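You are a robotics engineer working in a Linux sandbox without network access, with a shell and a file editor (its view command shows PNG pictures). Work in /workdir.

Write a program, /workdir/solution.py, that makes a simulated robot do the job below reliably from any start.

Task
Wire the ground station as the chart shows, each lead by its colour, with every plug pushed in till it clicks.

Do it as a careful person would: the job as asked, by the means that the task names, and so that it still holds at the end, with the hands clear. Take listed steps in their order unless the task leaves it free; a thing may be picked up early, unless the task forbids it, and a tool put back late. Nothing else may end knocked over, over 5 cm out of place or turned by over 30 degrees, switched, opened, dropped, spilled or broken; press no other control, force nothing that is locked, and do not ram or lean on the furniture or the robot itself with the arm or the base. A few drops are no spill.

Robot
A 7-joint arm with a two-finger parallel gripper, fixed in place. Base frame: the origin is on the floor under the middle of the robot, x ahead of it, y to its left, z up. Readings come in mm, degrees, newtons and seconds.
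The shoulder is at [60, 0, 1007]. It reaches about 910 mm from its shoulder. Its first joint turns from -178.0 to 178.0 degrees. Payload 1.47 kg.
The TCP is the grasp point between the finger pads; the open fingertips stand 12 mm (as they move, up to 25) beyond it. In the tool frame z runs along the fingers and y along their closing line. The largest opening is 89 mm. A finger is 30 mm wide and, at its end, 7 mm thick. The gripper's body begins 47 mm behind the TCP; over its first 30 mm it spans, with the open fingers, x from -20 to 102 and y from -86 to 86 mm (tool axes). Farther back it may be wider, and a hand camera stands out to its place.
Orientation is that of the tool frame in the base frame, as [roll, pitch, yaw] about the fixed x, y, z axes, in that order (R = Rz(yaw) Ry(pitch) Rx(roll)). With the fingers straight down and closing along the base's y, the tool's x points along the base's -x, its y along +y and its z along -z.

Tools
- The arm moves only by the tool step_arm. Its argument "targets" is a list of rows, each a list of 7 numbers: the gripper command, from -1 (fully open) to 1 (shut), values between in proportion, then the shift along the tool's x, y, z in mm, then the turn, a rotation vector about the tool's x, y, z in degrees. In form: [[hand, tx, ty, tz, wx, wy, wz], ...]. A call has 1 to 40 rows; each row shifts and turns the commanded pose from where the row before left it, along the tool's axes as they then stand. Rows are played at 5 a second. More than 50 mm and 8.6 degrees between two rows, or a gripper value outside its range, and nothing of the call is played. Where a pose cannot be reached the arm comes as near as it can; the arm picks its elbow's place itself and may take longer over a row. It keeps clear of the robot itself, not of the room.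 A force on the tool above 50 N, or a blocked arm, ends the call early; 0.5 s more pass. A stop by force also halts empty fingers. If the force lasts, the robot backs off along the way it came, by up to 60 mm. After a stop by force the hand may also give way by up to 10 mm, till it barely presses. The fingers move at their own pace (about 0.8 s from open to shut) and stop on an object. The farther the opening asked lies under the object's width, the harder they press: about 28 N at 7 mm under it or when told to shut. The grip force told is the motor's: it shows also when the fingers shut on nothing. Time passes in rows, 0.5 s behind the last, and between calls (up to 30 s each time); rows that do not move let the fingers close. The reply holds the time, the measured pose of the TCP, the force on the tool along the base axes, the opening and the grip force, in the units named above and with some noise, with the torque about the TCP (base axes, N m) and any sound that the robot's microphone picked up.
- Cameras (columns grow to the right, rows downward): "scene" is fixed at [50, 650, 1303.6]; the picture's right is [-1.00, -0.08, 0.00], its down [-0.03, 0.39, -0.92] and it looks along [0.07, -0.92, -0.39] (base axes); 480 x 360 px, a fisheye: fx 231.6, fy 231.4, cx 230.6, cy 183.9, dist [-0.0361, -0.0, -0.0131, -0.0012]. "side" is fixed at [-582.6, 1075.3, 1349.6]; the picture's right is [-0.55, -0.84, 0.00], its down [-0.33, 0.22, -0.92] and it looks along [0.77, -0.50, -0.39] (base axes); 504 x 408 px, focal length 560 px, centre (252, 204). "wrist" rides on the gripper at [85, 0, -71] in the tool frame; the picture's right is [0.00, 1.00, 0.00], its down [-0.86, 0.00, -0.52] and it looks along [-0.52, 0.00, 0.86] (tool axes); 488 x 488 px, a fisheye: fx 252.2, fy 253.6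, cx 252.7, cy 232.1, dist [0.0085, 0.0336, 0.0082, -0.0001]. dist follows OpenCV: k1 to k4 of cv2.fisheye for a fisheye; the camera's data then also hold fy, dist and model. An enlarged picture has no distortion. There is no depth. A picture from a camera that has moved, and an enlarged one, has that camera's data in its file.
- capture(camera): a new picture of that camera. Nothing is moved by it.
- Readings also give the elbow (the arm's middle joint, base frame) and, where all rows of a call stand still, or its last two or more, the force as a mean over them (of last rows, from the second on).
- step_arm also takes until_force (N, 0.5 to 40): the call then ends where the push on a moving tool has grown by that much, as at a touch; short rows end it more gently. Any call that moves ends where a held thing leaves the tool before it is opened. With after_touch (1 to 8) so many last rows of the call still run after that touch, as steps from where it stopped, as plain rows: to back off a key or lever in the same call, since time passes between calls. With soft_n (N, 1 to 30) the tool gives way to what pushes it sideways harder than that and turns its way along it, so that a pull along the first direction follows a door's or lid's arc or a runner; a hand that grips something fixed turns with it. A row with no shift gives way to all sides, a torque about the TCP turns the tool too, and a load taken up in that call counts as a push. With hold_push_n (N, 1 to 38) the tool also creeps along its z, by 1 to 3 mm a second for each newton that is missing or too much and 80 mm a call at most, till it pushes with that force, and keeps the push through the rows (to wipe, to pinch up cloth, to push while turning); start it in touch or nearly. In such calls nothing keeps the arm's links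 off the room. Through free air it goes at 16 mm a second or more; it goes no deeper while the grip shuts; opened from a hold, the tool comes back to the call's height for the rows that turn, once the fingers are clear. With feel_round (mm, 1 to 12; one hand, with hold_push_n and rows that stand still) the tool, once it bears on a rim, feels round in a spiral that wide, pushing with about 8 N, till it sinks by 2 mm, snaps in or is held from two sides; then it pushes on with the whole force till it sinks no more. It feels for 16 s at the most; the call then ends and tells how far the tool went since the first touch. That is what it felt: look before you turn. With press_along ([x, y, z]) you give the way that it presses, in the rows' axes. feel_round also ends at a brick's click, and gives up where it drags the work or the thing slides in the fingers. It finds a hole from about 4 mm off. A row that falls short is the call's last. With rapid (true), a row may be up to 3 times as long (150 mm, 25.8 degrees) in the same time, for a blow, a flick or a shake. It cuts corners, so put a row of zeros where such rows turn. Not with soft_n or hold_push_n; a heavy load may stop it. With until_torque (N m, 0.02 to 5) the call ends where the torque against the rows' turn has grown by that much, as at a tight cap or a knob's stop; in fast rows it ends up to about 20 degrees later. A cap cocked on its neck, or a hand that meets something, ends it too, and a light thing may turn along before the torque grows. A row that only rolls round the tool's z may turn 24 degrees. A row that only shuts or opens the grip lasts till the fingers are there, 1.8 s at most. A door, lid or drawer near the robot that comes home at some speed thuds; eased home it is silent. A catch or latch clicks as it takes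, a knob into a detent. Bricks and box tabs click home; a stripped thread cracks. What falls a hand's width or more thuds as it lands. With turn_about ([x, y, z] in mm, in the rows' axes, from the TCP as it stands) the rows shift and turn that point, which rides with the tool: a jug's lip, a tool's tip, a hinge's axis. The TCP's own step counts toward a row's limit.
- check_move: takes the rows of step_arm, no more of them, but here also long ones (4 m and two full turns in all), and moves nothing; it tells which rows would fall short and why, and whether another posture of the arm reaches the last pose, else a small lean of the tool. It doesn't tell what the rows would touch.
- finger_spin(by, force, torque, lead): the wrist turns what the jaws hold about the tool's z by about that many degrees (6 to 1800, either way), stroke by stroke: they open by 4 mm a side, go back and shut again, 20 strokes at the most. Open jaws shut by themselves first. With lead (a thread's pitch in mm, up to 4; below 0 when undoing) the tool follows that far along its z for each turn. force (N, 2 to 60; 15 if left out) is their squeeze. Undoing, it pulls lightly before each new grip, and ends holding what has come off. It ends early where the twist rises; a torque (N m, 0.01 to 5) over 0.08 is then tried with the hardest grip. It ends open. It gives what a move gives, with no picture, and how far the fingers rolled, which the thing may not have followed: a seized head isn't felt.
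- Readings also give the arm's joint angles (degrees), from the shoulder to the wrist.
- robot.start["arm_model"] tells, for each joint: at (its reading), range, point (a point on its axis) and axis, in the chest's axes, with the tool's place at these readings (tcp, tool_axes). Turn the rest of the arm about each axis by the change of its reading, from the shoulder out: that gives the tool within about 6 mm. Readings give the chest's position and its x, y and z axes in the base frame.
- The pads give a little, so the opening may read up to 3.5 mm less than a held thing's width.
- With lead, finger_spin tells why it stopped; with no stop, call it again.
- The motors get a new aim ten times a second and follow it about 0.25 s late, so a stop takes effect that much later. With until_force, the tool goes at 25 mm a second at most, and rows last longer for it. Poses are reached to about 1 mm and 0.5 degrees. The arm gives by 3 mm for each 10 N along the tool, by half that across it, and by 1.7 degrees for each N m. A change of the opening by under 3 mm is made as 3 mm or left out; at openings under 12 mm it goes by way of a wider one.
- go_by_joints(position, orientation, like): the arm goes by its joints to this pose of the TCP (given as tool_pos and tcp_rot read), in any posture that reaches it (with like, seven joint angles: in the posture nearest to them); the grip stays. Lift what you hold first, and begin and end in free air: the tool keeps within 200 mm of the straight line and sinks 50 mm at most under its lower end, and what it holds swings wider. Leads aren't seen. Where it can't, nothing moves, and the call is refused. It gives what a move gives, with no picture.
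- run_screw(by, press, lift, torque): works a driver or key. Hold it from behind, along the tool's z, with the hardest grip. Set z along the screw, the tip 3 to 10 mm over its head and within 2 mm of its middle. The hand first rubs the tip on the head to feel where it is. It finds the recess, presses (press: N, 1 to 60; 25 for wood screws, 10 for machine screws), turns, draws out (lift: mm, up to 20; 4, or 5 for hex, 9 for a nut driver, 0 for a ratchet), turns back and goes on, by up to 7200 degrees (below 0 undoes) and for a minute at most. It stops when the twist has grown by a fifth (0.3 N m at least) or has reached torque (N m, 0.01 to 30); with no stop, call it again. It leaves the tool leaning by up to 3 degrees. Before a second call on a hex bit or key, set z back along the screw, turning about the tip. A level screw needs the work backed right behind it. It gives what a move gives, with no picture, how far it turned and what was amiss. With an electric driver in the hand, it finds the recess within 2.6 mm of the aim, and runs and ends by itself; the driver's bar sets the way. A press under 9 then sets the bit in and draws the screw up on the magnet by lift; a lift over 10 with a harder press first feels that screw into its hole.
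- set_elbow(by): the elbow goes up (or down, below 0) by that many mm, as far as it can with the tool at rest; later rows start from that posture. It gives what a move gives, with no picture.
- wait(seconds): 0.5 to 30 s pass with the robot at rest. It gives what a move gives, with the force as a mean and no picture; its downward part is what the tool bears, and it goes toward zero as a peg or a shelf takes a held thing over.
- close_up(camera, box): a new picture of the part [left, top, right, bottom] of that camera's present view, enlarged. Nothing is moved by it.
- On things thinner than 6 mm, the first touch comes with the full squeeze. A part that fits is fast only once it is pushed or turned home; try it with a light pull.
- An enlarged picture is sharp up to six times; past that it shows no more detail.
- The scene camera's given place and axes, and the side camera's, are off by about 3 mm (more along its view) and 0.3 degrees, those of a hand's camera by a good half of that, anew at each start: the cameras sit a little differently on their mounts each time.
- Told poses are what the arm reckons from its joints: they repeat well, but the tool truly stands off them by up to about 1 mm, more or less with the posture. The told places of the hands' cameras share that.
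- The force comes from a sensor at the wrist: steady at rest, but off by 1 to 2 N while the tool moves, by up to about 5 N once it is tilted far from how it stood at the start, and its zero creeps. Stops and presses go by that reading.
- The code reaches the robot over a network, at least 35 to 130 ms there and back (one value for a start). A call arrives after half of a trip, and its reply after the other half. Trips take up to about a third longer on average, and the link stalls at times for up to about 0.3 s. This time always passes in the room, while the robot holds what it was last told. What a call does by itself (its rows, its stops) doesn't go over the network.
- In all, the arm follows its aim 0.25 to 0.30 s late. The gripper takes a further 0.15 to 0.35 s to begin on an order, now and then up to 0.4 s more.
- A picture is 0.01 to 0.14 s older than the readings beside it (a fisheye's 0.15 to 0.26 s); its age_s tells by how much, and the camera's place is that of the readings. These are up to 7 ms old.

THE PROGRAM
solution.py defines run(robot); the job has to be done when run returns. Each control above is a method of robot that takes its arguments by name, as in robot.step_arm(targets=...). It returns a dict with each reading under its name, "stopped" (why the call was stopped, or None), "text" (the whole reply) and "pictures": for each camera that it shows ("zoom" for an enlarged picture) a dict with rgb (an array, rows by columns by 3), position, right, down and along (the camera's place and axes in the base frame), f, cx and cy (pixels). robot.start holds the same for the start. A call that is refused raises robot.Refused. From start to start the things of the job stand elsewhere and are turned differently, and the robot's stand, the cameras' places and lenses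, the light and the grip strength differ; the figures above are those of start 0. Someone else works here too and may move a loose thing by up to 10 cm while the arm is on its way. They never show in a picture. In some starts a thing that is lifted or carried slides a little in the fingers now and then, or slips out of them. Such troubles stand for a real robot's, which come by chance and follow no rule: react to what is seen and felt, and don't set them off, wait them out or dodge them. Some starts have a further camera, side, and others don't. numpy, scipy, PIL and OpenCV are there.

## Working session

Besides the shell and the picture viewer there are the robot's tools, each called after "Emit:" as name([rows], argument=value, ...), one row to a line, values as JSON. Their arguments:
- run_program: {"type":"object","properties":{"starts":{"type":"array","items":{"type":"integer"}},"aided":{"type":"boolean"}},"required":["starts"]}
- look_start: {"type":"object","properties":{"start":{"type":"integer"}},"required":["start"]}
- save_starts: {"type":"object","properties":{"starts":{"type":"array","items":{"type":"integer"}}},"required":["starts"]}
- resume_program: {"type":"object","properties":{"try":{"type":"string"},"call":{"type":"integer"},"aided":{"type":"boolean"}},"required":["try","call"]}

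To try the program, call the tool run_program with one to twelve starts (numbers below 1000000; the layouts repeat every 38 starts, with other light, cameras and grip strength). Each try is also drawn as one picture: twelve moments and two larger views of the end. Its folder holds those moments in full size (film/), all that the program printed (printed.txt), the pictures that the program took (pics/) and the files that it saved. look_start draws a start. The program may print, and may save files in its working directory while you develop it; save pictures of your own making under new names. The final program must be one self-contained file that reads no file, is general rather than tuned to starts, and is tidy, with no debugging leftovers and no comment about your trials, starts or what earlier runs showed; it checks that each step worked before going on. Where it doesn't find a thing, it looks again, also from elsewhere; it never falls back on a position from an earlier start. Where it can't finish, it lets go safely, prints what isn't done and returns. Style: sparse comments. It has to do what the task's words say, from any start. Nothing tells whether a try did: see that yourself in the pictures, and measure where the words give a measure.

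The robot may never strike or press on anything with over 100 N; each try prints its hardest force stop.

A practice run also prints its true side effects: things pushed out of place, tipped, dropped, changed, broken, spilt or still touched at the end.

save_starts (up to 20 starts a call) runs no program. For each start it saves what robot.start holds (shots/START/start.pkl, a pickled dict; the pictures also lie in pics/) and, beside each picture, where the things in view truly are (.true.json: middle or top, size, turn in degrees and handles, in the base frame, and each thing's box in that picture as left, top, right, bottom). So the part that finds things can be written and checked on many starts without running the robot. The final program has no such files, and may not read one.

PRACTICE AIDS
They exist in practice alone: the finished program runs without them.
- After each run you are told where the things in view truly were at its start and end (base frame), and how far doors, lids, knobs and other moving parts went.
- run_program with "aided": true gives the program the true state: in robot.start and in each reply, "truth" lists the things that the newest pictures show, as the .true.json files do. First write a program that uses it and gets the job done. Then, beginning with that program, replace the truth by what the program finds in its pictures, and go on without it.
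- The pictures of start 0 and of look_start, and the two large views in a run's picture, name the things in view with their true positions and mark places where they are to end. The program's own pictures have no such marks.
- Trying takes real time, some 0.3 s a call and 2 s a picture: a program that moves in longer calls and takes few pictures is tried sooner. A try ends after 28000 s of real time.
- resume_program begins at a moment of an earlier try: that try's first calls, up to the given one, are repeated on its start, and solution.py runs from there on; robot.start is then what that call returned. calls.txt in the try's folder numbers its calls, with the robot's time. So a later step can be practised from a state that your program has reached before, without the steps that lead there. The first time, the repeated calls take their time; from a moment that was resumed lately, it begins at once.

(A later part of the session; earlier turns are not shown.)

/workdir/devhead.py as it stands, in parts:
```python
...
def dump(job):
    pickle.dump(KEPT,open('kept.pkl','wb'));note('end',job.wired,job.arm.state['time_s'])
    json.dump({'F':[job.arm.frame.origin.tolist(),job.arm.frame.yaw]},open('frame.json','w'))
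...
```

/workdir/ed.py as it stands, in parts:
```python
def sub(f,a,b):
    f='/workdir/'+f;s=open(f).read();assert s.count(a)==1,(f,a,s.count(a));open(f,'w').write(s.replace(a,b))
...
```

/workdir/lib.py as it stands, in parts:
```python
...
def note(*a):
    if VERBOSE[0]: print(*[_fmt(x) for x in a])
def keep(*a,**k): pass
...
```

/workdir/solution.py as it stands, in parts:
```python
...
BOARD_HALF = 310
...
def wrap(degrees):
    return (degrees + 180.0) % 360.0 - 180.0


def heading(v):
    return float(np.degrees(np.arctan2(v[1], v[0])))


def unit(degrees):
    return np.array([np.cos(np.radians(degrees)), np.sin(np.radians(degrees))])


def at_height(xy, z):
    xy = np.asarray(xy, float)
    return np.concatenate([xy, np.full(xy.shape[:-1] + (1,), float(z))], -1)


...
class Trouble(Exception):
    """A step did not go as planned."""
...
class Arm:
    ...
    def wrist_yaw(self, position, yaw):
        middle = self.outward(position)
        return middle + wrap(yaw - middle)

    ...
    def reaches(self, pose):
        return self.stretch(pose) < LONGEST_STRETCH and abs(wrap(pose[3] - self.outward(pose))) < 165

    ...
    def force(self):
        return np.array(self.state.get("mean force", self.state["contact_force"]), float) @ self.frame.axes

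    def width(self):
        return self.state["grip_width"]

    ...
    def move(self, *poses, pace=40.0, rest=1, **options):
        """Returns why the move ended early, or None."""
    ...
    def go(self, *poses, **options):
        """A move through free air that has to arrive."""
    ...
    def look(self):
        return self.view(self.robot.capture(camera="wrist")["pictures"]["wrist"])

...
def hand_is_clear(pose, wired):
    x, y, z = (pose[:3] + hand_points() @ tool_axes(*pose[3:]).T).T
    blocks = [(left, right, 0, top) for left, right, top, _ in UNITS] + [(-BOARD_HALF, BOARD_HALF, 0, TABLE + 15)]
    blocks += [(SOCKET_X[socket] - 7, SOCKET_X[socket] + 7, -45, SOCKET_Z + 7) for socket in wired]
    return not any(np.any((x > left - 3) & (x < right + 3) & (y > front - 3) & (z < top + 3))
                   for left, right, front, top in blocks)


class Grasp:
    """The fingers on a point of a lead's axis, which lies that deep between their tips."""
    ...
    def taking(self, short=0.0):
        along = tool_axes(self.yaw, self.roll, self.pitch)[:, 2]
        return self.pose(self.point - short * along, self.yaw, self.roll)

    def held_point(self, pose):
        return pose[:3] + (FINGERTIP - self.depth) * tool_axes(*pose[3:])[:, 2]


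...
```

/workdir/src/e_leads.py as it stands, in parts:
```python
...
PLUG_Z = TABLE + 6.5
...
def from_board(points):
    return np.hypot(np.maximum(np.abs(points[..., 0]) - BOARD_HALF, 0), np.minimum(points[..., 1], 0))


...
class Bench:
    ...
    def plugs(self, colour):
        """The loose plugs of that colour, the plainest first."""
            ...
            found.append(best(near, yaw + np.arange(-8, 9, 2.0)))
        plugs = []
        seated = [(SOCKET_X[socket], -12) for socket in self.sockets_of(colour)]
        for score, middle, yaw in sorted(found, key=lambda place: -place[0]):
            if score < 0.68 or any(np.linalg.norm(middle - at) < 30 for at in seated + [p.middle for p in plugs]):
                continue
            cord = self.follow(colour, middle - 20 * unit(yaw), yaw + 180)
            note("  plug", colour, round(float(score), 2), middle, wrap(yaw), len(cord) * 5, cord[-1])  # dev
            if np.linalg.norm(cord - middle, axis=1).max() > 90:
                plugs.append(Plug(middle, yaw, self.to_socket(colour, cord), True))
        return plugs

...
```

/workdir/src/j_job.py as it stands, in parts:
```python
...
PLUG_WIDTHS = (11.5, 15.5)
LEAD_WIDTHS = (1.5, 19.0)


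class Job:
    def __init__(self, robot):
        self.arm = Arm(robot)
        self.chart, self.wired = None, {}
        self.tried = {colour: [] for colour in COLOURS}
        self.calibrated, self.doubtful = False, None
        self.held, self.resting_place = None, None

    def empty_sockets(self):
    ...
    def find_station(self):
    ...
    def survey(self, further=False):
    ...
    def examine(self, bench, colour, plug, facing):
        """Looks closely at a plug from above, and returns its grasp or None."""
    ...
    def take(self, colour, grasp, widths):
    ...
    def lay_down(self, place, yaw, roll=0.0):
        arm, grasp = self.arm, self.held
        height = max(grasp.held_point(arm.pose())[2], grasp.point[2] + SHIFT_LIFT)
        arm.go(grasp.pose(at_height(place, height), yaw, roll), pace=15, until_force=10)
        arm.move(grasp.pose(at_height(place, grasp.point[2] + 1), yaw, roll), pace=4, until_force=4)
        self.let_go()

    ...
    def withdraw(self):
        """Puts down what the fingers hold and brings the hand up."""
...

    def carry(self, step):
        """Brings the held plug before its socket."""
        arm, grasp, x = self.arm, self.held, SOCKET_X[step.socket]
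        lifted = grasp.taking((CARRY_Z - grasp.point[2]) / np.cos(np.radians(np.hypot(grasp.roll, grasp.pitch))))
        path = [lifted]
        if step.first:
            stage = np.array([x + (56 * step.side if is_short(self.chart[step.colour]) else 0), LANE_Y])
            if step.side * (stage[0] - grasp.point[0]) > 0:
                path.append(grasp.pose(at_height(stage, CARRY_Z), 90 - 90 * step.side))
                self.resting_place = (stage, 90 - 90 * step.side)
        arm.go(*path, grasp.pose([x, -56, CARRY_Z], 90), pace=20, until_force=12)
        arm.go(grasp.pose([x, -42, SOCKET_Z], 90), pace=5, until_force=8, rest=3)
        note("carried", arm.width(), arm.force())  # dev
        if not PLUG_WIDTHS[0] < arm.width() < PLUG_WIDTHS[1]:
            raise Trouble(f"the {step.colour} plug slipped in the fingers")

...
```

```bash
cd /workdir && cat src/i_plan.py src/h_grasp.py
```

```text
LANE_Y = -80.0
LINK = 15.0
SHIFT_LIFT = 22.0
MOVES = np.repeat([span * unit(way) for span in (20, 40, 60, 85, 115, 150) for way in range(0, 360, 20)], 5, 0)
TURNS = np.resize([-40.0, -20.0, 0.0, 20.0, 40.0], len(MOVES))

Step = namedtuple("Step", "colour socket side plug first")
Shift = namedtuple("Shift", "score step grasp plug place yaw")


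def is_short(sockets):
    return np.ptp(SOCKET_X[sockets]) < 150


def from_loop(points, sockets):
    """How far these points are from where a lead will hang between its sockets."""
    left, right = SOCKET_X[sockets]
    bow = unit(np.linspace(0, 180, 50)).T * [(right - left) / 2, -58 if is_short(sockets) else -74]
    loop = np.vstack([bow + [(left + right) / 2, -60], grid([left, right], np.arange(-50, 1, 10)).reshape(-1, 2)])
    return KDTree(loop).query(points)[0]


def next_for(colour, sockets, plugs, wired):
    """Which plug of a lead goes in next: the inner one, unless that would shove a short lead a long way."""
    sides = {socket: side for socket, side in zip(sockets, (-1, 1)) if socket not in wired}
    if len(sides) == 1:
        return Step(colour, *sides.popitem(), plugs[0], False)
    steps = []
    for plug, other in zip(plugs, plugs[::-1]):
        far_end = plug.cord[-1] if plug is other else other.middle
        side = 1 if plug.middle[0] > far_end[0] else -1
        steps.append(Step(colour, sockets[side > 0], side, plug, True))
    return max(steps, key=lambda step: is_short(sockets) * step.side * (SOCKET_X[step.socket] - step.plug.middle[0])
               - abs(SOCKET_X[step.socket]))


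def burden(step, sockets, plugs):
    """How much that step would get in the way. A lead is finished once begun, and short ones arch over the rest."""
    if not step.first:
        return -6.0
    gaps = [from_loop(plug.middle, sockets) for colour in plugs if colour != step.colour for plug in plugs[colour]]
    return sum(ramp(45.0 - gap, 0.0, 30.0) for gap in gaps) - 4.0 * is_short(sockets)


def lasting_room(points, step, chart, long_loops=True):
    """How well the step's plug will lie at these points, given the panels and the leads that may go in before it."""
    room = np.interp(from_board(points), [0, 31, 50, 72], [-50, -4, 10, 28])
    if is_short(chart[step.colour]) or not step.first:
        return room
    x, y = np.moveaxis(points, -1, 0)
    for colour, sockets in chart.items():
        left, right = SOCKET_X[sockets]
        if is_short(sockets):
            beside = x - right if right < SOCKET_X[step.socket] else left - x
            room = np.minimum(room, np.maximum(beside - 5, -125 - y))
        elif long_loops and colour != step.colour:
            room = np.minimum(room, from_loop(points, sockets) - 10)
    return room


def chain_of(plug):
    """The lead as a chain of equal links, from that plug's face onwards."""
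    points = np.vstack([plug.middle + PLUG_HALF * unit(plug.yaw), plug.cord])
    run = np.concatenate([[0], np.cumsum(np.linalg.norm(np.diff(points, axis=0), axis=1))])
    return np.stack([np.interp(np.linspace(0, run[-1], round(run[-1] / LINK) + 1), run, line) for line in points.T], 1)


def trail(chain, drag, stiffness, moves, turns, steps=6):
    """Where a chain comes to lie for each move and turn of its first point: it slides and bends as little as it can."""
    links = np.tile(np.diff(chain @ [1, 1j]), (len(moves), 1))
    count, step = links.shape[1], (moves @ [1, 1j])[:, None] / steps
    load = np.cumsum(drag[:0:-1])[::-1]
    bends = np.eye(count) - np.eye(count, k=-1)
    for _ in range(steps if count else 0):
        sliding = (links[:, :, None] * links.conj()[:, None]).real * np.minimum.outer(load, load)
        pull = -load * (1j * links * step.conj()).real
        pull[:, 0] += stiffness[0] * np.radians(turns) / steps
        swing = np.linalg.solve(sliding + bends.T @ (stiffness[:-1, None] * bends), pull[..., None])
        links = links * np.exp(1j * swing[..., 0])
    points = np.cumsum(np.hstack([step * steps, links]), 1)
    return chain[0] + np.stack([points.real, points.imag], -1)


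def dragged(chain, held, moves, turns, anchored):
    """Where a whole lead comes to lie when it is moved by its point of that number."""
    drag, stiffness = np.ones(len(chain)), np.full(len(chain), 1e6)
    drag[:3], drag[-3:] = 8.0, 1e3 if anchored else 8.0
    stiffness[:3] = stiffness[-3:] = stiffness[max(held - 1, 0):held + 2] = 3e7
    before, after = (trail(chain[part], drag[part], stiffness[part], moves, turns)
                     for part in (slice(held, None, -1), slice(held, None)))
    return np.concatenate([before[:, :0:-1], after], 1)


class Shifter:
    """Works out how to move a lead so that the plug of a step comes to lie in the open and nothing nears the edge.

    tried lists where that plug has lain and where the lead was then gripped; shun is a plug to make way for."""

    def __init__(self, arm, bench, chart, step, plugs, tried, shun=None):
        self.arm, self.bench, self.step, self.plugs, self.tried, self.shun = arm, bench, step, plugs, tried, shun
        self.chain = chain_of(step.plug)
        there = {name: top > 0 for name, top in bench.tops.items() if name != step.colour}
        self.solid, self.free = clearance(there["solid"]), clearance(np.any(list(there.values()), 0))
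        self.barred = clearance(np.any([there[name] for name in there if name == "solid" or bench.sockets_of(name)], 0))
        reach = 690 - np.linalg.norm(bench.cells - arm.shoulder()[:2], axis=-1)
        self.room = np.minimum.reduce([bench.inside - 6, reach, self.free, lasting_room(bench.cells, step, chart)])

    def grasps(self):
        """Yields the grasps that there are on the lead, each with its plug if it is on one."""
        arm, bench, colour, chain = self.arm, self.bench, self.step.colour, self.chain
        found = [(grasp_plug(arm, bench, colour, *plug[:2]), plug) for plug in self.plugs[colour] if plug.seen]
        for i in range(4, len(chain) - (4 if self.step.first else 8), 1 + (len(chain) > 24)):
            found.append((grasp_cord(arm, bench, colour, chain[i], heading(chain[i - 1] - chain[i + 1])), None))
        for grasp, plug in found:
            if grasp and bench.read(bench.inside, [grasp.point[:2]])[0] > 0:
                if np.linalg.norm(chain - grasp.point[:2], axis=1).min() < LINK:
                    yield grasp, plug

    def worth(self, chains, held):
        """How good it would be to have the lead lie like each of these chains."""
        read, inside, step, last = self.bench.read, self.bench.inside, self.step, len(self.chain) - 1

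        def lack(values, wanted):
            return np.maximum(wanted - values.min(1), 0)

        def from_point(lines, point):
            return np.linalg.norm(lines - point, axis=-1)

        plug, loose = chains[:, :3], chains if step.first else chains[:, :-3]
        score = read(self.room, plug).min(1) - 0.08 * from_point(plug[:, 1], [SOCKET_X[step.socket], LANE_Y])
        score -= 0.5 * np.maximum(60 - from_board(chains[:, 3:12]), 0).mean(1)
        score -= lack(from_board(loose), 8) + lack(read(self.solid, loose), 14)
        score -= (0.7 if step.first else 0.15) * lack(read(inside, chains), 22)
        if step.first:
            score -= 0.15 * np.clip(chains[:, -2, 1] + 85, 0, 70)
        else:
            score -= 6 * from_point(chains[:, -1], self.chain[-1])
        # A plug near the fingers is lifted with them, and its cord may then spring straight.
        link = (chains[:, min(held + 1, last)] - chains[:, max(held - 1, 0)]) / 2
        for end in (0, last) if step.first else (0,):
            sprung = chains[:, held] + (end - held) * link if abs(end - held) < 11 else chains[:, end]
            score -= 2 * lack(read(inside, np.stack([chains[:, end], chains[:, abs(end - 2)], sprung], 1)), 25)
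        swept = np.concatenate([self.chain + share * (chains - self.chain) for share in (0.25, 0.5, 0.75)], 1)
        for other in (other for colour in self.plugs if colour != step.colour for other in self.plugs[colour]):
            weight, gap = (3.0, 34) if other is self.shun else (0.5, 24)
            score -= weight * lack(from_point(chains, other.middle), gap)
            score -= 0.5 * lack(from_point(swept, other.middle), 16)
        for place, _ in self.tried:
            score -= 0.4 * lack(from_point(plug[:, 1:2], place), 30)
        links = np.diff(chains @ [1, 1j])
        return score - np.maximum(np.abs(np.angle(links[:, 1:] / links[:, :-1], deg=True)).max(1) - 28, 0)

    def shifts(self, grasp, plug):
        """The best moves with this grasp that the hand can make."""
        arm, read, point, wired = self.arm, self.bench.read, grasp.point[:2], self.bench.wired
        held = np.linalg.norm(self.chain - point, axis=1).argmin()
        chains = dragged(self.chain, held, MOVES, TURNS, not self.step.first)
        ways = point + MOVES[:, None] * np.linspace(0.3, 1, 8)[:, None]
        in_vain = sum(np.linalg.norm(place - self.step.plug.middle) < 15 and np.linalg.norm(gripped - point) < 25
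                      for place, gripped in self.tried)
        scores = (self.worth(chains, held) - 0.03 * np.linalg.norm(MOVES, axis=1) - 0.04 * np.abs(TURNS)
                  - 1.5 * np.maximum(20 - read(self.barred, ways).min(1), 0)
                  - 0.5 * np.maximum(16 - read(self.free, ways[:, -1]), 0)
                  - 0.15 * held - 2 * max(1 - grasp.depth, 0) - 3 * (plug is None) - 20 * in_vain)
        shifts = []
        for i in np.argsort(-scores)[:200]:
            poses = [grasp.pose(grasp.point + [*part * MOVES[i], SHIFT_LIFT * (part < 1)], grasp.yaw + part * TURNS[i],
                                (1 - part) * grasp.roll) for part in (0.25, 0.5, 0.75, 1.0)]
            if all(arm.reaches(pose) and hand_is_clear(pose, wired) for pose in poses):
                later = find_grasp(arm, wired, at_height(chains[i, 1], PLUG_Z), heading(chains[i, 0] - chains[i, 2]))
                score = scores[i] + 8 * bool(later and later.firm)
                shifts.append(Shift(score, self.step, grasp, plug, point + MOVES[i], grasp.yaw + TURNS[i]))
                FORESEEN[id(shifts[-1].place)] = chains[i], self.chain, shifts[-1].place  # dev
                if len(shifts) > 11:
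                    break
        return shifts

    def best_shift(self):
        shifts = [shift for grasp, plug in self.grasps() for shift in self.shifts(grasp, plug)]
        return max(shifts, key=lambda shift: shift.score, default=None)


OPENING = 20.0
GRIP_BEHIND = 4.5
LEANS = sorted(((roll, pitch) for roll in (0, -8, 8, -15, 15, -22, 22) for pitch in (0, -8, -15, -24)),
               key=lambda lean: np.hypot(*lean))


def hand_points():
    """The skin of the nearly shut gripper and of its camera, in the tool's axes."""
    heights = np.array([0, 9, 18, 26, 33, 40, 47, 56, 62, 68, 80, 100])
    halves = np.interp(heights, [0, 18, 33, 47, 56, 68], [17, 24, 24.5, 30, 39.5, 62])
    fingers = [(x * (15 if height < 50 else 20), y * half, FINGERTIP - height)
               for height, half in zip(heights, halves) for x in (-1, 0, 1) for y in (-1, -0.5, 0, 0.5, 1)]
    camera = [(x, y, FINGERTIP - height) for x in (45, 75, 102) for y in (-45, 0, 45) for height in (72, 100)]
    return np.array(fingers + camera)


def hand_is_clear(pose, wired):
    x, y, z = (pose[:3] + hand_points() @ tool_axes(*pose[3:]).T).T
    blocks = [(left, right, 0, top) for left, right, top, _ in UNITS] + [(-BOARD_HALF, BOARD_HALF, 0, TABLE + 15)]
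    blocks += [(SOCKET_X[socket] - 7, SOCKET_X[socket] + 7, -45, SOCKET_Z + 7) for socket in wired]
    return not any(np.any((x > left - 3) & (x < right + 3) & (y > front - 3) & (z < top + 3))
                   for left, right, front, top in blocks)


class Grasp:
    """The fingers on a point of a lead's axis, which lies that deep between their tips."""

    def __init__(self, point, yaw, roll=0.0, pitch=0.0, tops=np.zeros((0, 3)), deepest=4.8):
        """The fingertips stop short of the bench and of these tops of other things."""
        self.point, self.yaw, self.roll, self.pitch, self.firm = point, yaw, roll, pitch, False
        axes = tool_axes(yaw, roll, pitch)
        along, across, ahead = ((tops - point) @ axes).T
        in_the_way = (np.abs(along) < 16.5) & (np.abs(across) < OPENING / 2 + 8.5 - 0.4 * np.minimum(ahead, 0))
        to_bench = (point[2] - TABLE - 0.5 - np.abs(axes[2, :2]) @ [15, OPENING / 2 + 7]) / -axes[2, 2]
        self.depth = min(deepest, to_bench, *np.sort(ahead[in_the_way])[4:5] - 1)

    def pose(self, point, yaw, roll=0.0, nod=0.0):
        """The tool's pose that puts the held point there."""
        angles = [yaw, roll, self.pitch + nod]
        return np.array([*(point - (FINGERTIP - self.depth) * tool_axes(*angles)[:, 2]), *angles])

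    def taking(self, short=0.0):
        along = tool_axes(self.yaw, self.roll, self.pitch)[:, 2]
        return self.pose(self.point - short * along, self.yaw, self.roll)

    def held_point(self, pose):
        return pose[:3] + (FINGERTIP - self.depth) * tool_axes(*pose[3:])[:, 2]


def find_grasp(arm, wired, point, yaw, tops=np.zeros((0, 3)), deepest=4.8):
    """The most upright grasp on a lead at that point, or None. A firm one would serve to plug in."""
    grasps = []
    for facing in (yaw, yaw + 180):
        for roll, pitch in LEANS:
            grasp = Grasp(point, facing, roll, pitch, tops, deepest)
            if grasp.depth > -0.8 and arm.reaches(grasp.taking()) and hand_is_clear(grasp.taking(), wired):
                grasp.firm = facing == yaw and grasp.depth > 1.2 and pitch > -20
                grasps.append(grasp)
                break
    return max(grasps, key=lambda grasp: (grasp.firm, round(grasp.depth)), default=None)


def grasp_plug(arm, bench, colour, middle, yaw):
    """None where something lies on the plug; the grasp is not firm where the plug lies tilted on a cord."""
    point = middle - GRIP_BEHIND * unit(yaw)
    tops = bench.round_about(colour, point, yaw)
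    along, across = ((tops[:, :2] - middle) @ turn("z", yaw)[:2, :2]).T
    if np.sum((np.abs(along) < 11) & (np.abs(across) < 4)) > 12:
        return None
    grasp = find_grasp(arm, bench.wired, at_height(point, PLUG_Z), yaw, tops)
    if grasp and all(np.sum((np.abs(along) < 16) & (np.abs(across - side) < 3)) > 6 for side in (-8, 8)):
        grasp.firm = False
    return grasp


def grasp_cord(arm, bench, colour, point, yaw):
    if bench.read(bench.lies[colour], [point])[0] < 0.3:
        return None
    tops = bench.round_about(colour, point, yaw)
    return find_grasp(arm, bench.wired, at_height(point, bench.cord_height(colour, point)), yaw, tops, 16.0)
```

```bash
cd /workdir && cat src/c_arm.py src/b_station.py; cat sv.py; cat ed.py; ls runs | tail -30
```

```text
class Trouble(Exception):
    """A step did not go as planned."""


def tool_axes(yaw, roll=0.0, pitch=0.0):
    """Fingers down, camera side towards yaw; roll and pitch lean the tool about its own level axes."""
    return Rotation.from_euler("ZXY", [yaw, roll, pitch], degrees=True).as_matrix() @ DOWN


class Arm:
    """Moves the tool through poses [x, y, z, yaw, roll, pitch] of a frame and keeps track of what was commanded."""

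    def __init__(self, robot):
        self.robot, self.state = robot, robot.start
        self.frame = Frame(np.zeros(3), 0.0)
        self.grip, self.sounds = -1.0, ""
        self.mount, self.offset = np.zeros(6), np.zeros(3)
        self.aim = self.first_pose = self.measured()

    def measured(self):
        axes = Rotation.from_euler("xyz", self.state["tcp_rot"], degrees=True).as_matrix()
        return np.array(self.state["tool_pos"], float), axes

    def pose(self, placed=None):
        """The measured pose, or the given one; its yaw is the one within the wrist's range."""
        position, axes = placed or self.measured()
        yaw, roll, pitch = Rotation.from_matrix(self.frame.axes.T @ axes @ DOWN).as_euler("ZXY", degrees=True)
        local = self.frame.from_base(position)
        return np.array([*local, self.wrist_yaw(local, yaw), roll, pitch])

    def shoulder(self):
        return self.frame.from_base(SHOULDER)

    def outward(self, position):
        return 90 + wrap(heading(np.asarray(position[:2]) - self.shoulder()[:2]) - 90)

    def wrist_yaw(self, position, yaw):
        middle = self.outward(position)
        return middle + wrap(yaw - middle)

    def placed(self, pose):
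        pose = np.pad(np.asarray(pose, float), (0, 6 - len(pose)))
        return self.frame.to_base(pose[:3]), self.frame.axes @ tool_axes(*pose[3:])

    def stretch(self, pose):
        """How far the wrist would be from the shoulder."""
        position, axes = self.placed(pose)
        wrist = position - 247 * axes[:, 2] - SHOULDER
        return np.hypot(np.hypot(*wrist[:2]) - 76 * axes[2, 2] ** 2, wrist[2])

    def reaches(self, pose):
        return self.stretch(pose) < LONGEST_STRETCH and abs(wrap(pose[3] - self.outward(pose))) < 165

    def camera_pose(self, x, y, z, yaw, roll=0.0, pitch=0.0):
        """The pose that puts the camera there, or as near as the arm reaches."""
        pose = np.array([*([x, y, z] - tool_axes(yaw, roll, pitch) @ CAMERA_AT), yaw, roll, pitch])
        for _ in range(100):
            if self.stretch(pose) < LONGEST_STRETCH - 8:
                break
            inward = (self.shoulder() - pose[:3])[:2] * [1.0, 0.3]
            pose[:2] += 5 * inward / np.linalg.norm(inward)
        return pose

    def force(self):
        return np.array(self.state.get("mean force", self.state["contact_force"]), float) @ self.frame.axes

    def width(self):
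        return self.state["grip_width"]

    def holds(self):
        return self.grip == 1.0 and self.width() > 1.5

    def rows_through(self, poses, pace):
        rows, aims, last = [], [], self.pose(self.aim)
        position, axes = self.aim
        for pose in poses:
            pose = np.pad(np.asarray(pose, float), (0, 6 - len(pose)))
            pose[3] = self.wrist_yaw(pose, pose[3])
            change = pose - last
            count = int(np.ceil(max(np.linalg.norm(change[:3]) / pace, np.linalg.norm(change[3:]) / 8.0, 1e-3)))
            for i in range(count):
                new_position, new_axes = self.placed(last + change * (i + 1) / count)
                twist = Rotation.from_matrix(axes.T @ new_axes).as_rotvec(degrees=True)
                rows.append([self.grip, *((new_position - position) @ axes), *twist])
                position, axes = new_position, new_axes
                aims.append((position, axes))
            last = pose
        return rows, aims

    def play(self, rows, **options):
        self.state = self.robot.step_arm(targets=[[float(v) for v in row] for row in rows], **options)
        self.sounds += "".join(line for line in self.state["text"].splitlines() if line.startswith("heard"))
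        note_reply(self)  # dev
        return self.state["stopped"] or ("out of reach" if "out of reach" in self.state["text"] else None)

    def move(self, *poses, pace=40.0, rest=1, **options):
        """Returns why the move ended early, or None."""
        rows, aims = self.rows_through(poses, pace)
        rows, aims = rows + [[self.grip] + [0.0] * 6] * rest, aims + aims[-1:] * rest
        for first in range(0, len(rows), 40):
            part = aims[first:first + 40]
            stopped = self.play(rows[first:first + 40], **options)
            if stopped:
                self.aim_after_stop(stopped, [self.aim] + part)
                return stopped
            self.aim = part[-1]
        return None

    def aim_after_stop(self, reason, aims):
        position, axes = self.measured()
        if "on the row's line" in reason:
            line = np.concatenate([np.linspace(a[0], b[0], 20, endpoint=False) for a, b in zip(aims, aims[1:])])
            nearest = np.linalg.norm(line - position, axis=1).argmin()
            position, axes = line[nearest], aims[nearest // 20 + 1][1]
        self.aim = position, axes

    def go(self, *poses, **options):
        """A move through free air that has to arrive."""
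        for _ in range(3):
            stopped = self.move(*poses, **options)
            if stopped and (self.grip == 1.0 or "left the tool" not in stopped):
                raise Trouble(f"a move ended early ({stopped.split(';')[0]})")
            position, axes = self.measured()
            askew = np.degrees(Rotation.from_matrix(axes.T @ self.aim[1]).magnitude())
            if np.linalg.norm(position - self.aim[0]) < 2.5 and askew < 1.2:
                return
            self.aim, poses = (position, axes), poses[-1:]

    def fingers(self, opening):
        """Opens to that many mm; 0 shuts."""
        grip = float(np.clip(1 - 2 * opening / 89.0, -1, 1))
        if grip != self.grip:
            self.grip = grip
            self.play([[grip] + [0.0] * 6] * 3)

    def upright(self, pose):
        """Goes to the pose with the elbow up and the wrist free to turn both ways."""
        position, axes = self.placed(pose)
        swing = heading(position - SHOULDER)
        like = [swing, 0, 0, 105, 0, 75, wrap(swing - self.frame.yaw - pose[3])]
        try:
            self.state = self.robot.go_by_joints(
                position=position.tolist(), like=[float(a) for a in like],
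                orientation=Rotation.from_matrix(axes).as_euler("xyz", degrees=True).tolist())
        except self.robot.Refused:
            return False
        self.aim = self.measured()
        return not self.state["stopped"]

    def travel(self, pose):
        """Takes the empty hand to a pose above the bench; a long way is gone by the joints, high over the units."""
        here = self.pose(self.aim)
        if np.linalg.norm((pose[:3] - here[:3])[:2]) > 200 or abs(self.state["joint angles"][2]) > 25:
            if here[2] > 930 or not self.move([*here[:2], 935, *here[3:]]):
                self.upright([*pose[:2], max(pose[2], 935), *pose[3:]])
        self.go(pose, rest=2)

    def view(self, picture):
        view = View(picture, *self.measured(), self.width())
        view.set_mount(self.mount, self.offset)
        return view

    def look(self):
        return self.view(self.robot.capture(camera="wrist")["pictures"]["wrist"])

    def look_from(self, *camera):
        self.travel(self.camera_pose(*camera))
        return self.look()

    def look_closely(self, points):
        """An enlarged picture round these points of the frame."""
        position, axes = self.measured()
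        points = self.frame.to_base(points).reshape(-1, 3)
        wide = View(self.robot.start["pictures"]["wrist"], *self.first_pose, 0.0)
        uv = wide.project(((points - position) @ axes) @ self.first_pose[1].T + self.first_pose[0])
        size = np.array(wide.rgb.shape[1::-1])
        half = min(np.ptp(uv, axis=0).max() / 2 + 6, size.min() / 2 - 1)
        middle = np.clip((uv.min(0) + uv.max(0)) / 2, half, size - 1 - half)
        box = [int(v) for v in (*(middle - half), *(middle + half))]
        return self.view(self.robot.close_up(camera="wrist", box=box)["pictures"]["zoom"])


def surface_maps(views, z, axis):
    """Evidence, from -1 to 1, for each kind of surface on a level plane."""
    points = at_height(grid(axis, axis), z)
    sums, count = {}, np.zeros(points.shape[:2])
    for view in views:
        seen = view.sees(points)
        if not seen.any():
            continue
        colour = view.sample(points)
        colour = colour / bench_white(colour[seen])
        light, cool = colour.mean(-1), colour[..., 1:].min(-1)
        teal = ramp((cool - colour[..., 0]) / (cool + 0.05), 0.12, 0.25)
        kinds = {"teal": teal, "white": ramp(light, 0.62, 0.78), "dark": ramp(light, 0.6, 0.45) * (1 - teal),
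                 "grey": ramp(light, 0.42, 0.52) * ramp(light, 0.88, 0.78) * (1 - teal)}
        for kind, value in kinds.items():
            sums[kind] = sums.get(kind, 0.0) + (2 * value - 1) * seen
        count += seen
    return {kind: cv2.GaussianBlur(total / np.maximum(count, 1), (0, 0), 1.0) for kind, total in sums.items()}


def locate_station(views):
    """Rough frame of the station from the tops of its units and the bench in front, and how well they fit."""
    step = 5.0
    axis = np.arange(-1300, 1301, step)
    high, low = surface_maps(views, 830, axis), surface_maps(views, TABLE, axis)
    if not high or not low:
        return None, 0.0
    weights = {"teal": 1.5, "grey": 1.5, "dark": 1.0}
    parts = [(high[kind], grid(np.linspace(left + 8, right - 8, 5), np.linspace(12, 190, 5)), weights[kind])
             for left, right, _, kind in UNITS]
    along = np.linspace(-290, 290, 16)
    parts += [(low["white"], grid(along, [-14, -45, -90]), 1.5), (-low["white"], grid(along, [10]), 1.0),
              (low["white"], grid([-400, -335, 335, 400], [-60, -20, 0]), 0.5),
              (high["white"], grid([-335, 335], [40, 100, 160]), 0.5)]

    def scores(origins, yaw):
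        total = 0.0
        for evidence, points, weight in parts:
            where = origins[:, None] + points.reshape(-1, 2) @ turn("z", yaw)[:2, :2].T
            cell = np.clip(np.rint((where - axis[0]) / step).astype(int), 0, len(axis) - 1)
            total = total + weight * evidence[cell[..., 1], cell[..., 0]].mean(1)
        return total / sum(part[2] for part in parts)

    def best(candidates):
        found = [(scores(origins, yaw), origins, yaw) for origins, yaw in candidates]
        return max(((s.max(), origins[s.argmax()], yaw) for s, origins, yaw in found), key=lambda f: f[0])

    ahead = grid(np.arange(-450, 451, 18), np.arange(280, 800, 15)).reshape(-1, 2)
    _, origin, yaw = best((SHOULDER[:2] + ahead @ turn("z", a)[:2, :2].T, a) for a in np.arange(-180, 180, 4.0))
    near = grid(np.arange(-24, 25, 3), np.arange(-24, 25, 3)).reshape(-1, 2)
    score, origin, yaw = best((origin + near, a) for a in yaw + np.arange(-5, 5.1, 0.5))
    return Frame([*origin, 0.0], yaw), float(score)


# sv.py rundir tag first count [cols width]
import sys
from lib import *
VERBOSE[0]=0
def top(k,x0=-600,x1=600,y0=-240,y1=110):
    F=Frame(*k['F']);pts=at_height(grid(np.arange(x0,x1),np.arange(y0,y1)),755);acc=np.zeros(pts.shape);best=np.full(pts.shape[:2],1e9)
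    for v in map(unpack,k['views']):
        eye=F.from_base(v.pos);seen=v.sees(F.to_base(pts));d=np.linalg.norm(pts-eye,axis=-1)
        m=seen&(d<best);acc[m]=v.sample(F.to_base(pts))[m]/v.white()*215;best[m]=d[m]
    im=np.uint8(np.clip(acc[::-1],0,255)).copy();cv2.putText(im,f"{k['t']:.0f}",(5,30),0,1,(0,0,0),2);return im
if __name__=='__main__':
    K=[k for d in sys.argv[1].split(',') for k in pickle.load(open(glob.glob(f'runs/{d}')[0]+'/kept.pkl','rb')) if k['tag']==sys.argv[2]]
    K=eval('K['+sys.argv[3]+']') if ':' in sys.argv[3] else [K[int(i)] for i in sys.argv[3].split(',')]
    cols,w=(int(sys.argv[4]),int(sys.argv[5])) if len(sys.argv)>4 else (2,720) if sys.argv[2]=='survey' else (6,220)
    ims=[top(k) for k in K] if sys.argv[2]=='survey' else [unpack(v).rgb for k in K for v in k['views']]
    save('pics/sv.png',tile(ims,cols,w))
def sub(f,a,b):
    f='/workdir/'+f;s=open(f).read();assert s.count(a)==1,(f,a,s.count(a));open(f,'w').write(s.replace(a,b))
def between(f,a,b,new):
    f='/workdir/'+f;s=open(f).read();i=s.index(a);j=s.index(b,i) if b else len(s);open(f,'w').write(s[:i]+new+s[j:])
018_start163
018_start164
018_start165
018_start166
018_start167
019_start168
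019_start170
019_start171
020_start172
020_start173
020_start174
021_start175
021_start176
021_start177
021_start178
021_start179
021_start181
021_start182
021_start183
021_start184
021_start185
021_start186
021_start187
022_start187
023_start187
024_start187
025_start187
026_start187
027_start187
028_start187
```

```bash
cd /workdir && python3 sv.py 028_start187 survey 0: 1 1200 && cat runs/028_start187/log.txt | cut -c1-170 | tail -70; sed -n 1,60p src/a_geom.py
```

```text
locate 0.57 [558.1, 308.1, 0.0] -41.0
rings [[0, 0.4], [1, 0.3], [2, 0.4], [3, 0.4], [4, 0.5], [4, 0.3], [5, 0.4], [6, 0.7], [7, 0.7], [4, 0.0], [5, 0.1], [6, 0.3], [7, 0.4], [0, 0.1], [1, 0.2], [2, 0.3], [3,
frame [558.2, 313.6, 0.1] -41.35 shoulder [-166.8, -564.5, 1006.9]
  edge [-166.0, -7.0] 0.24
  plug yellow 0.98 [43.0, -69.0] -18.0 230 [-192.7, -2.9]
  plug yellow 0.94 [-372.0, 64.0] 160.0 45 [-315.6, 43.5]
fit yellow [42.4, -70.2, 756.5, 342.2, -0.0] 0.05
took yellow [38.2, -68.8, 776.7, 522.2, 0.0, 0.0] 4.8 12.9 [0.0, 0.1, 0.2]
drag 16 [-504.8, -150.2] [-498.5, -145.8, 787.9] [7.4, 4.4, -1.3] 31 12.9 None
drag 17 [-514.8, -149.9] [-507.1, -143.6, 787.7] [8.6, 5.1, -1.6] 30 12.9 None
drag 18 [-524.8, -149.6] [-515.3, -143.6, 787.3] [10.2, 5.9, -1.8] 30 12.9 None
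drag 19 [-534.8, -149.3] [-525.6, -142.6, 787.0] [9.7, 5.5, -1.7] 29 12.9 None
drag 20 [-544.8, -149.0] [-535.1, -141.4, 786.2] [11.1, 6.0, -1.9] 28 12.9 None
drag 21 [-554.8, -148.7] [-541.7, -139.5, 785.6] [14.3, 7.5, -2.3] 28 12.9 None
  edge [-168.0, -6.5] 0.24
fit yellow [-369.6, 61.2, 756.6, 162.4, 0.0] 0.05
took yellow [-365.4, 59.9, 776.7, 162.4, 0.0, 0.0] 4.8 13.3 [0.0, 0.1, -0.1]
drag 1 [-341.0, -4.7, 763.6] [1.8, 2.0, -1.1] 2.9 48 13.3 None
drag 2 [-342.0, -10.6, 763.3] [3.6, 3.8, -1.8] 5.5 47 13.3 None
drag 3 [-343.0, -16.0, 763.2] [5.2, 5.6, -2.6] 8.0 47 13.3 None
drag 4 [-343.5, -21.1, 763.4] [7.1, 7.4, -3.2] 10.8 46 13.3 None
drag 5 [-344.7, -26.6, 763.3] [8.3, 8.6, -3.8] 12.6 46 13.3 None
drag 6 [-345.6, -33.5, 763.0] [9.5, 9.7, -4.1] 14.2 45 13.3 None
drag 7 [-346.9, -39.2, 762.7] [10.1, 10.5, -3.9] 15.1 46 13.3 None
drag 8 [-347.6, -45.5, 763.4] [11.0, 11.7, -4.4] 16.7 47 13.3 None
drag 9 [-347.3, -50.9, 763.6] [12.6, 13.8, -4.5] 19.2 48 12.9 None
drag 10 [-348.8, -58.7, 763.5] [12.8, 12.9, -4.0] 18.6 45 12.9 None
drag 11 [-349.7, -63.9, 763.8] [14.4, 14.4, -4.2] 20.8 45 12.9 None
drag 12 [-351.1, -69.9, 763.6] [16.8, 14.4, -4.0] 22.5 41 13.3 None
drag 13 [-353.2, -75.3, 763.7] [18.3, 15.5, -3.4] 24.2 40 13.3 None
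drag 14 [-355.1, -79.5, 764.6] [20.0, 18.2, -4.0] 27.3 42 13.3 None
  edge [-164.0, -6.5] 0.24
end {} 224.7
"""Wires the ground station as its chart shows. Only the wrist camera is used."""
from collections import namedtuple

import cv2
import numpy as np
from scipy import ndimage
from scipy.optimize import least_squares
from scipy.spatial import KDTree
from scipy.spatial.transform import Rotation
from scipy.stats import siegelslopes

# Station frame: x to the right along the front panels, y into them, z up from the floor.
TABLE = 750.0
SOCKET_X = np.array([-266.0, -214.0, -126.0, -74.0, 9.0, 61.0, 160.0, 240.0])
SOCKET_Z = 790.0
UNITS = [(-293, -187, 826, "teal"), (-162, -38, 842, "dark"), (-17, 87, 822, "grey"), (105, 295, 836, "dark")]
BOARD_HALF = 310

SHOULDER = np.array([60.0, 0.0, 1007.0])
LONGEST_STRETCH = 628.0
CAMERA_AT = np.array([85.0, 0.0, -71.0])
DOWN = np.diag([1.0, -1.0, -1.0])
FINGERTIP = 25.0


def turn(axis, degrees):
    return Rotation.from_euler(axis, degrees, degrees=True).as_matrix()


def wrap(degrees):
    return (degrees + 180.0) % 360.0 - 180.0


def heading(v):
    return float(np.degrees(np.arctan2(v[1], v[0])))


def unit(degrees):
    return np.array([np.cos(np.radians(degrees)), np.sin(np.radians(degrees))])


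def at_height(xy, z):
    xy = np.asarray(xy, float)
    return np.concatenate([xy, np.full(xy.shape[:-1] + (1,), float(z))], -1)


def grid(xs, ys):
    return np.stack(np.meshgrid(xs, ys), -1).astype(float)


def ramp(value, low, high):
    return np.clip((value - low) / (high - low), 0.0, 1.0)


def bench_white(colours):
    """The colour of the bench, which is the large, bright and pale thing among these."""
    colours = colours.reshape(-1, 3)
    light = colours.min(1)
    return np.maximum(np.median(colours[light >= 0.85 * np.percentile(light, 96)], 0), 1.0)
```

View /workdir/pics/sv.png

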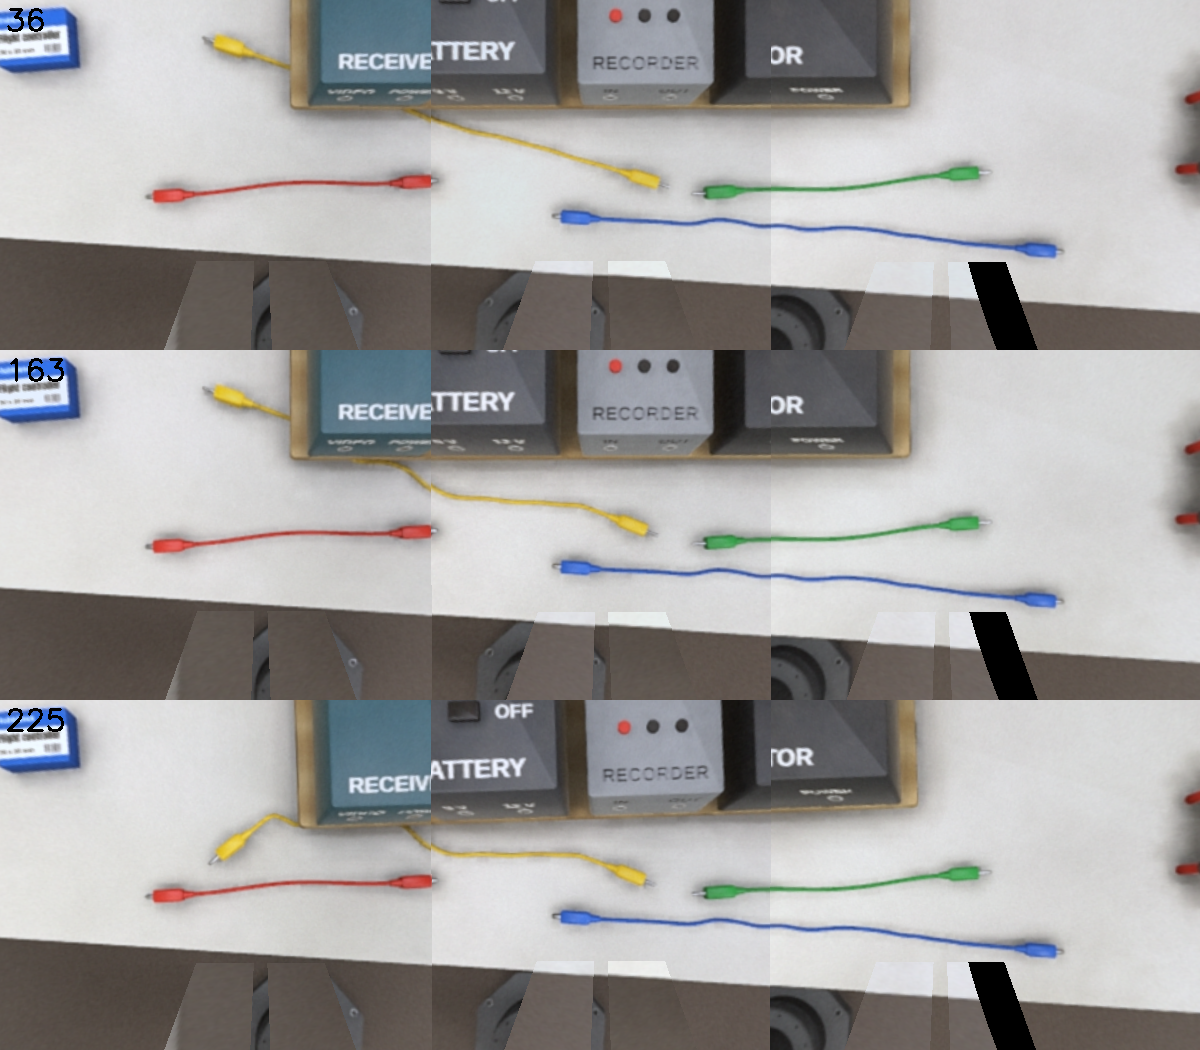

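```bash
cd /workdir && for r in 023 024 025 026 027; do echo == $r; grep -E "drag|pull|push" runs/${r}_start187/log.txt | cut -c1-120 | awk 'NR%2==0' | tail -14; done; cat devhead.py; cat build.py
```

```text
== 023
drag 2 [-375.4, 33.5] [-368.7, 36.1, 763.2] [4.6, 2.9, -1.2] 12.9 None
drag 4 [-381.1, 5.2] [-371.3, 9.0, 762.9] [7.4, 5.5, -1.5] 12.9 None
drag 6 [-382.8, -24.0] [-367.8, -16.1, 763.5] [12.4, 11.9, -3.5] 12.9 None
drag 8 [-380.3, -53.6] [-363.5, -42.5, 764.3] [15.0, 16.5, -3.9] 13.3 None
drag 10 [-373.6, -82.9] [-358.6, -71.2, 764.9] [14.1, 17.5, -3.1] 13.3 None
drag 12 [-362.7, -111.4] [-350.5, -99.2, 766.0] [12.0, 18.3, -3.1] 12.9 None
== 024
push -9.0 [-240.1, -14.3, 813.3, 90.1, 0.0, 0.5] [0.1, -13.2, 4.0] None
push 3.0 [-242.0, -10.6, 812.9, 90.2, -0.1, 0.7] [0.3, -34.0, 12.1] None
== 025
push -11.0 808.1 [-240.4, -14.8, 805.9, 90.0, 0.3, 0.3] [0.3, -9.7, 0.8] None
push -3.0 812.37 [-240.4, -13.7, 806.2, 90.0, 0.3, 0.7] [0.6, -22.8, 0.8] None
push 5.0 816.59 [-243.2, -8.3, 807.3, 90.2, 0.2, 1.0] [-1.8, -25.2, 0.1] None
push 13.0 820.25 [-244.9, 0.6, 811.9, 90.3, 0.3, 0.9] [-3.6, -23.5, 0.1] None
push 21.0 823.47 [-246.2, 7.8, 815.2, 90.4, 0.3, 1.0] [-4.9, -24.6, 0.2] None
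push 29.0 826.69 [-246.9, 17.0, 819.0, 90.4, 0.5, 1.1] [-5.6, -23.5, -1.5] None
push 37.0 829.71 [-247.9, 23.1, 821.2, 90.4, 0.5, 1.3] [-6.1, -28.0, 0.1] None
push 45.0 832.9 [-248.9, 31.0, 824.5, 90.6, 0.7, 1.4] [-7.8, -25.6, -1.4] None
push 53.0 835.55 [-250.3, 38.7, 826.8, 90.7, 0.8, 1.6] [-8.9, -25.6, -2.2] None
== 026
drag 2 [-364.3, -154.3] [-363.6, -154.5, 798.7] [0.5, 0.5, -0.1] 46 12.9 None
drag 4 [-384.3, -153.7] [-382.7, -153.2, 799.2] [2.0, 1.6, -0.6] 39 12.9 None
drag 6 [-404.3, -153.1] [-402.4, -152.9, 799.4] [3.1, 2.3, -0.9] 37 12.9 None
drag 8 [-424.3, -152.5] [-420.8, -151.5, 799.0] [4.6, 3.3, -1.3] 36 12.9 None
drag 10 [-444.3, -151.9] [-441.0, -150.8, 799.3] [4.3, 2.9, -1.1] 35 12.9 None
drag 12 [-464.3, -151.3] [-460.6, -150.7, 798.7] [4.5, 3.0, -1.2] 34 12.9 None
drag 14 [-484.3, -150.7] [-479.2, -148.9, 798.7] [6.5, 4.3, -1.5] 33 12.9 None
drag 16 [-504.3, -150.1] [-497.6, -147.3, 797.9] [7.6, 4.6, -1.8] 31 12.9 None
drag 18 [-524.3, -149.5] [-517.3, -146.2, 797.8] [8.2, 4.9, -1.9] 31 12.9 None
drag 20 [-544.3, -148.9] [-535.3, -144.0, 796.7] [10.4, 6.0, -2.1] 30 12.9 None
drag 22 [-564.3, -148.3] [-547.2, -138.2, 794.7] [18.6, 9.8, -3.6] 28 12.9 None
drag 24 [-584.3, -147.7] [-559.2, -133.0, 792.4] [27.5, 13.2, -4.2] 26 12.9 None
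== 027
drag 2 [-325.9, -1.9, 795.3] [2.0, 9.4, -11.6] 15.1 78 13.3 None
drag 4 [-320.0, -9.6, 802.9] [12.4, 9.9, -14.2] 21.3 39 12.9 None
drag 6 [-320.4, -19.4, 813.1] [13.5, 9.3, -14.2] 21.7 35 12.9 None
drag 8 [-319.4, -29.4, 822.1] [14.5, 9.1, -15.4] 23.0 32 12.9 None
drag 10 [-319.5, -39.6, 831.3] [15.7, 8.9, -16.4] 24.4 30 12.9 None
drag 12 [-317.6, -50.2, 841.0] [16.4, 8.3, -17.3] 25.2 27 13.3 None

import pickle
LOG=open('log.txt','w');KEPT=[]
def _fmt(x):
    if isinstance(x,np.ndarray): return np.round(x.astype(float),1).tolist()
    if isinstance(x,(float,np.floating)): return round(float(x),2)
    if isinstance(x,np.generic): return x.item()
    if isinstance(x,(list,tuple)): return [_fmt(v) for v in x]
    return x
def note(*a): print(*[_fmt(x) for x in a],file=LOG,flush=True)
def note_reply(arm):
    s=arm.state
    h=[l for l in s['text'].splitlines() if l.startswith('heard')]
    if s['stopped'] or h or 'out of reach' in s['text']: note('   !',s['time_s'],str(s['stopped'])[:90],h,[l for l in s['text'].splitlines() if 'out of reach' in l]+[s['joint angles']] if 'out of reach' in s['text'] else '',arm.pose(),s['grip_width'])
def _pack(v):
    d=dict(v.__dict__);d['rgb']=cv2.imencode('.png',np.uint8(v.rgb))[1];return d
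def keep(tag,views,job,**more):
    a=job.arm;g=job.held
    KEPT.append(dict(tag=tag,views=[_pack(v) for v in views],F=(a.frame.origin,a.frame.yaw),wired=dict(job.wired),t=a.state['time_s'],pose=a.pose(),grasp=g and dict(g.__dict__),**more))
def dump(job):
    pickle.dump(KEPT,open('kept.pkl','wb'));note('end',job.wired,job.arm.state['time_s'])
    json.dump({'F':[job.arm.frame.origin.tolist(),job.arm.frame.yaw]},open('frame.json','w'))
import json
FORESEEN={}
import sys,glob
src='\n\n\n'.join(open(f).read().strip('\n') for f in sorted(glob.glob('/workdir/src/[a-y]_*.py')))+'\n'
if 'final' in sys.argv: src=''.join(l for l in src.splitlines(True) if not l.rstrip().endswith('# dev'))
else: src+=open('/workdir/devhead.py').read()
compile(src,'solution.py','exec');open('/workdir/solution.py','w').write(src)
```

```bash
cd /workdir && cp -r src src_v1 && python3 - <<'E'
from ed import *
sub('src/e_leads.py','''            if np.linalg.norm(cord - middle, axis=1).max() > 90:
''','''            extent = np.linalg.norm(cord - middle, axis=1).max()
            if extent > 90 or extent > 45 and score > 0.85 and from_board(cord[-1]) < 10:
''')
sub('src/i_plan.py','''def from_loop(points, sockets):''','''def is_caught(plugs):
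    """Whether a lead runs under the station's board: from both of its plugs the cord leads there."""
    return len(plugs) == 2 and all(from_board(plug.cord[-1]) < 10 for plug in plugs)


def from_loop(points, sockets):''')
sub('src/j_job.py','''    def carry(self, step):''','''    def peel(self, bench, colour, plugs):
        """Draws a cord sideways from under a corner of the board, by its plugs in turn; too gently to drag the board."""
        arm, by_inner = self.arm, self.peels % 2
        self.peels += 1
        plug = sorted(plugs, key=lambda plug: -abs(plug.middle[0]))[by_inner]
        mouth = plug.cord[-1]
        side, radius = np.sign(mouth[0]), 0.9 * np.linalg.norm(plug.middle - mouth)
        ways = np.linspace(wrap(heading(plug.middle - mouth) + 90), side * (60 if by_inner else 45), 8) - 90
        grasp = self.examine(bench, colour, plug, plug.yaw)
        if not grasp:
            raise Trouble(f"there is no getting at the {colour} plug")
        grasp = Grasp(grasp.point, arm.wrist_yaw(grasp.point, plug.yaw + 180 * by_inner))
        half_turns = 180 * round((grasp.yaw - ways[0]) / 180)

        def pose(span, way):
            return grasp.pose(at_height(mouth + span * unit(way), PLUG_Z + 12 + 0.1 * radius), way + half_turns)

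        swing = [pose(radius, way) for way in ways]
        pulled = pose(radius + 90 + 2 * np.linalg.norm(mouth - [side * BOARD_HALF, 0]), ways[-1])
        if not all(arm.reaches(pose) and hand_is_clear(pose, self.wired) for pose in swing + [grasp.taking()]):
            raise Trouble(f"the {colour} lead is caught under the station")
        self.take(colour, grasp, PLUG_WIDTHS)
        stopped = arm.move(*swing, pace=20, until_force=12, rest=2)
        note("swung", by_inner, mouth, radius, grasp.held_point(arm.pose()), arm.force(), stopped)  # dev
        if not stopped:
            arm.move(pulled, pace=15, until_force=PEEL_FORCE - np.linalg.norm(arm.force()))
        note("pulled", grasp.held_point(arm.pose()), arm.force(), np.linalg.norm(arm.force()), arm.width())  # dev
        keep("peel", [arm.look()], self)  # dev
        if by_inner:
            arm.go(*swing[::-1], pace=20, until_force=12)
        self.lay_down(*(self.resting_place if by_inner else (mouth + (radius + 15) * unit(ways[-1]), ways[-1] + half_turns)))

    def carry(self, step):''')
sub('src/j_job.py','''        self.held, self.resting_place = None, None
''','''        self.held, self.resting_place, self.peels = None, None, 0
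''')
sub('src/j_job.py','''LEAD_WIDTHS = (1.5, 19.0)
''','''LEAD_WIDTHS = (1.5, 19.0)
PEEL_FORCE = 18.0
''')
E
cat > drill.py <<'E'

def run(robot):
    job=Job(robot);arm=job.arm
    try:
        job.find_station();job.chart={'red':[1,2],'yellow':[0,4],'green':[5,6],'blue':[3,7]}
        for k in range(7):
            bench=job.survey();plugs=bench.plugs('yellow')[:2]
            if not is_caught(plugs) or k==6: break
            job.peel(bench,'yellow',plugs)
            job.find_station()
    except Trouble as t: print(t);job.withdraw()
    finally: dump(job)
E
python3 build.py && cat drill.py >> solution.py
```

```text
(no output)
```

Emit:
run_program(starts=[187])

```text
start 187: the program ran to its end; ended at 116 s after 66 calls; force stops 0; side effects: none; picture: runs/029_start187/film.png
truly, at the start (base frame, mm): red lead middle [276.0, 459.0, 754.0]; red plug middle [178.0, 533.0, 756.0], turned 52.0 degrees; red plug middle [370.0, 382.0, 756.0], turned -128.0 degrees; yellow lead middle [430.0, 417.0, 753.0]; yellow plug middle [320.0, 607.0, 757.0], turned 31.0 degrees; yellow plug middle [546.0, 230.0, 756.0], turned -149.0 degrees; green lead middle [689.0, 96.0, 754.0]; green plug middle [591.0, 173.0, 756.0], turned 53.0 degrees; green plug middle [790.0, 23.0, 756.0], turned -127.0 degrees; blue lead middle [634.0, 84.0, 753.0]; blue plug middle [468.0, 248.0, 756.0], turned 45.0 degrees; blue plug middle [795.0, -83.0, 756.0], turned -135.0 degrees
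truly, at the end (base frame, mm): red lead middle [276.0, 459.0, 754.0]; red plug middle [178.0, 533.0, 756.0], turned 52.0 degrees; red plug middle [370.0, 382.0, 756.0], turned -128.0 degrees; yellow lead middle [425.0, 413.0, 753.0]; yellow plug middle [271.0, 551.0, 757.0], turned 83.0 degrees; yellow plug middle [546.0, 230.0, 757.0], turned -149.0 degrees; green lead middle [689.0, 96.0, 754.0]; green plug middle [591.0, 173.0, 756.0], turned 53.0 degrees; blue lead middle [634.0, 84.0, 753.0]; blue plug middle [468.0, 248.0, 756.0], turned 45.0 degrees; ground station middle [651.0, 419.0, 849.0], turned -41.0 degrees
truly, parts that move: yellow mailer right inner wall turns from 90 (shut) to 0 (open) degrees: -0 at the start, -0 to -0 on the way, -0 at the end; yellow mailer right wall top turns from 90 (shut) to 0 (open) degrees: -0 at the start, -0 to -0 on the way, -0 at the end; yellow mailer right outer wall turns from 90 (shut) to 0 (open) degrees: -0 at the start, -0 to -0 on the way, -0 at the end
the yellow lead is caught under the station
```

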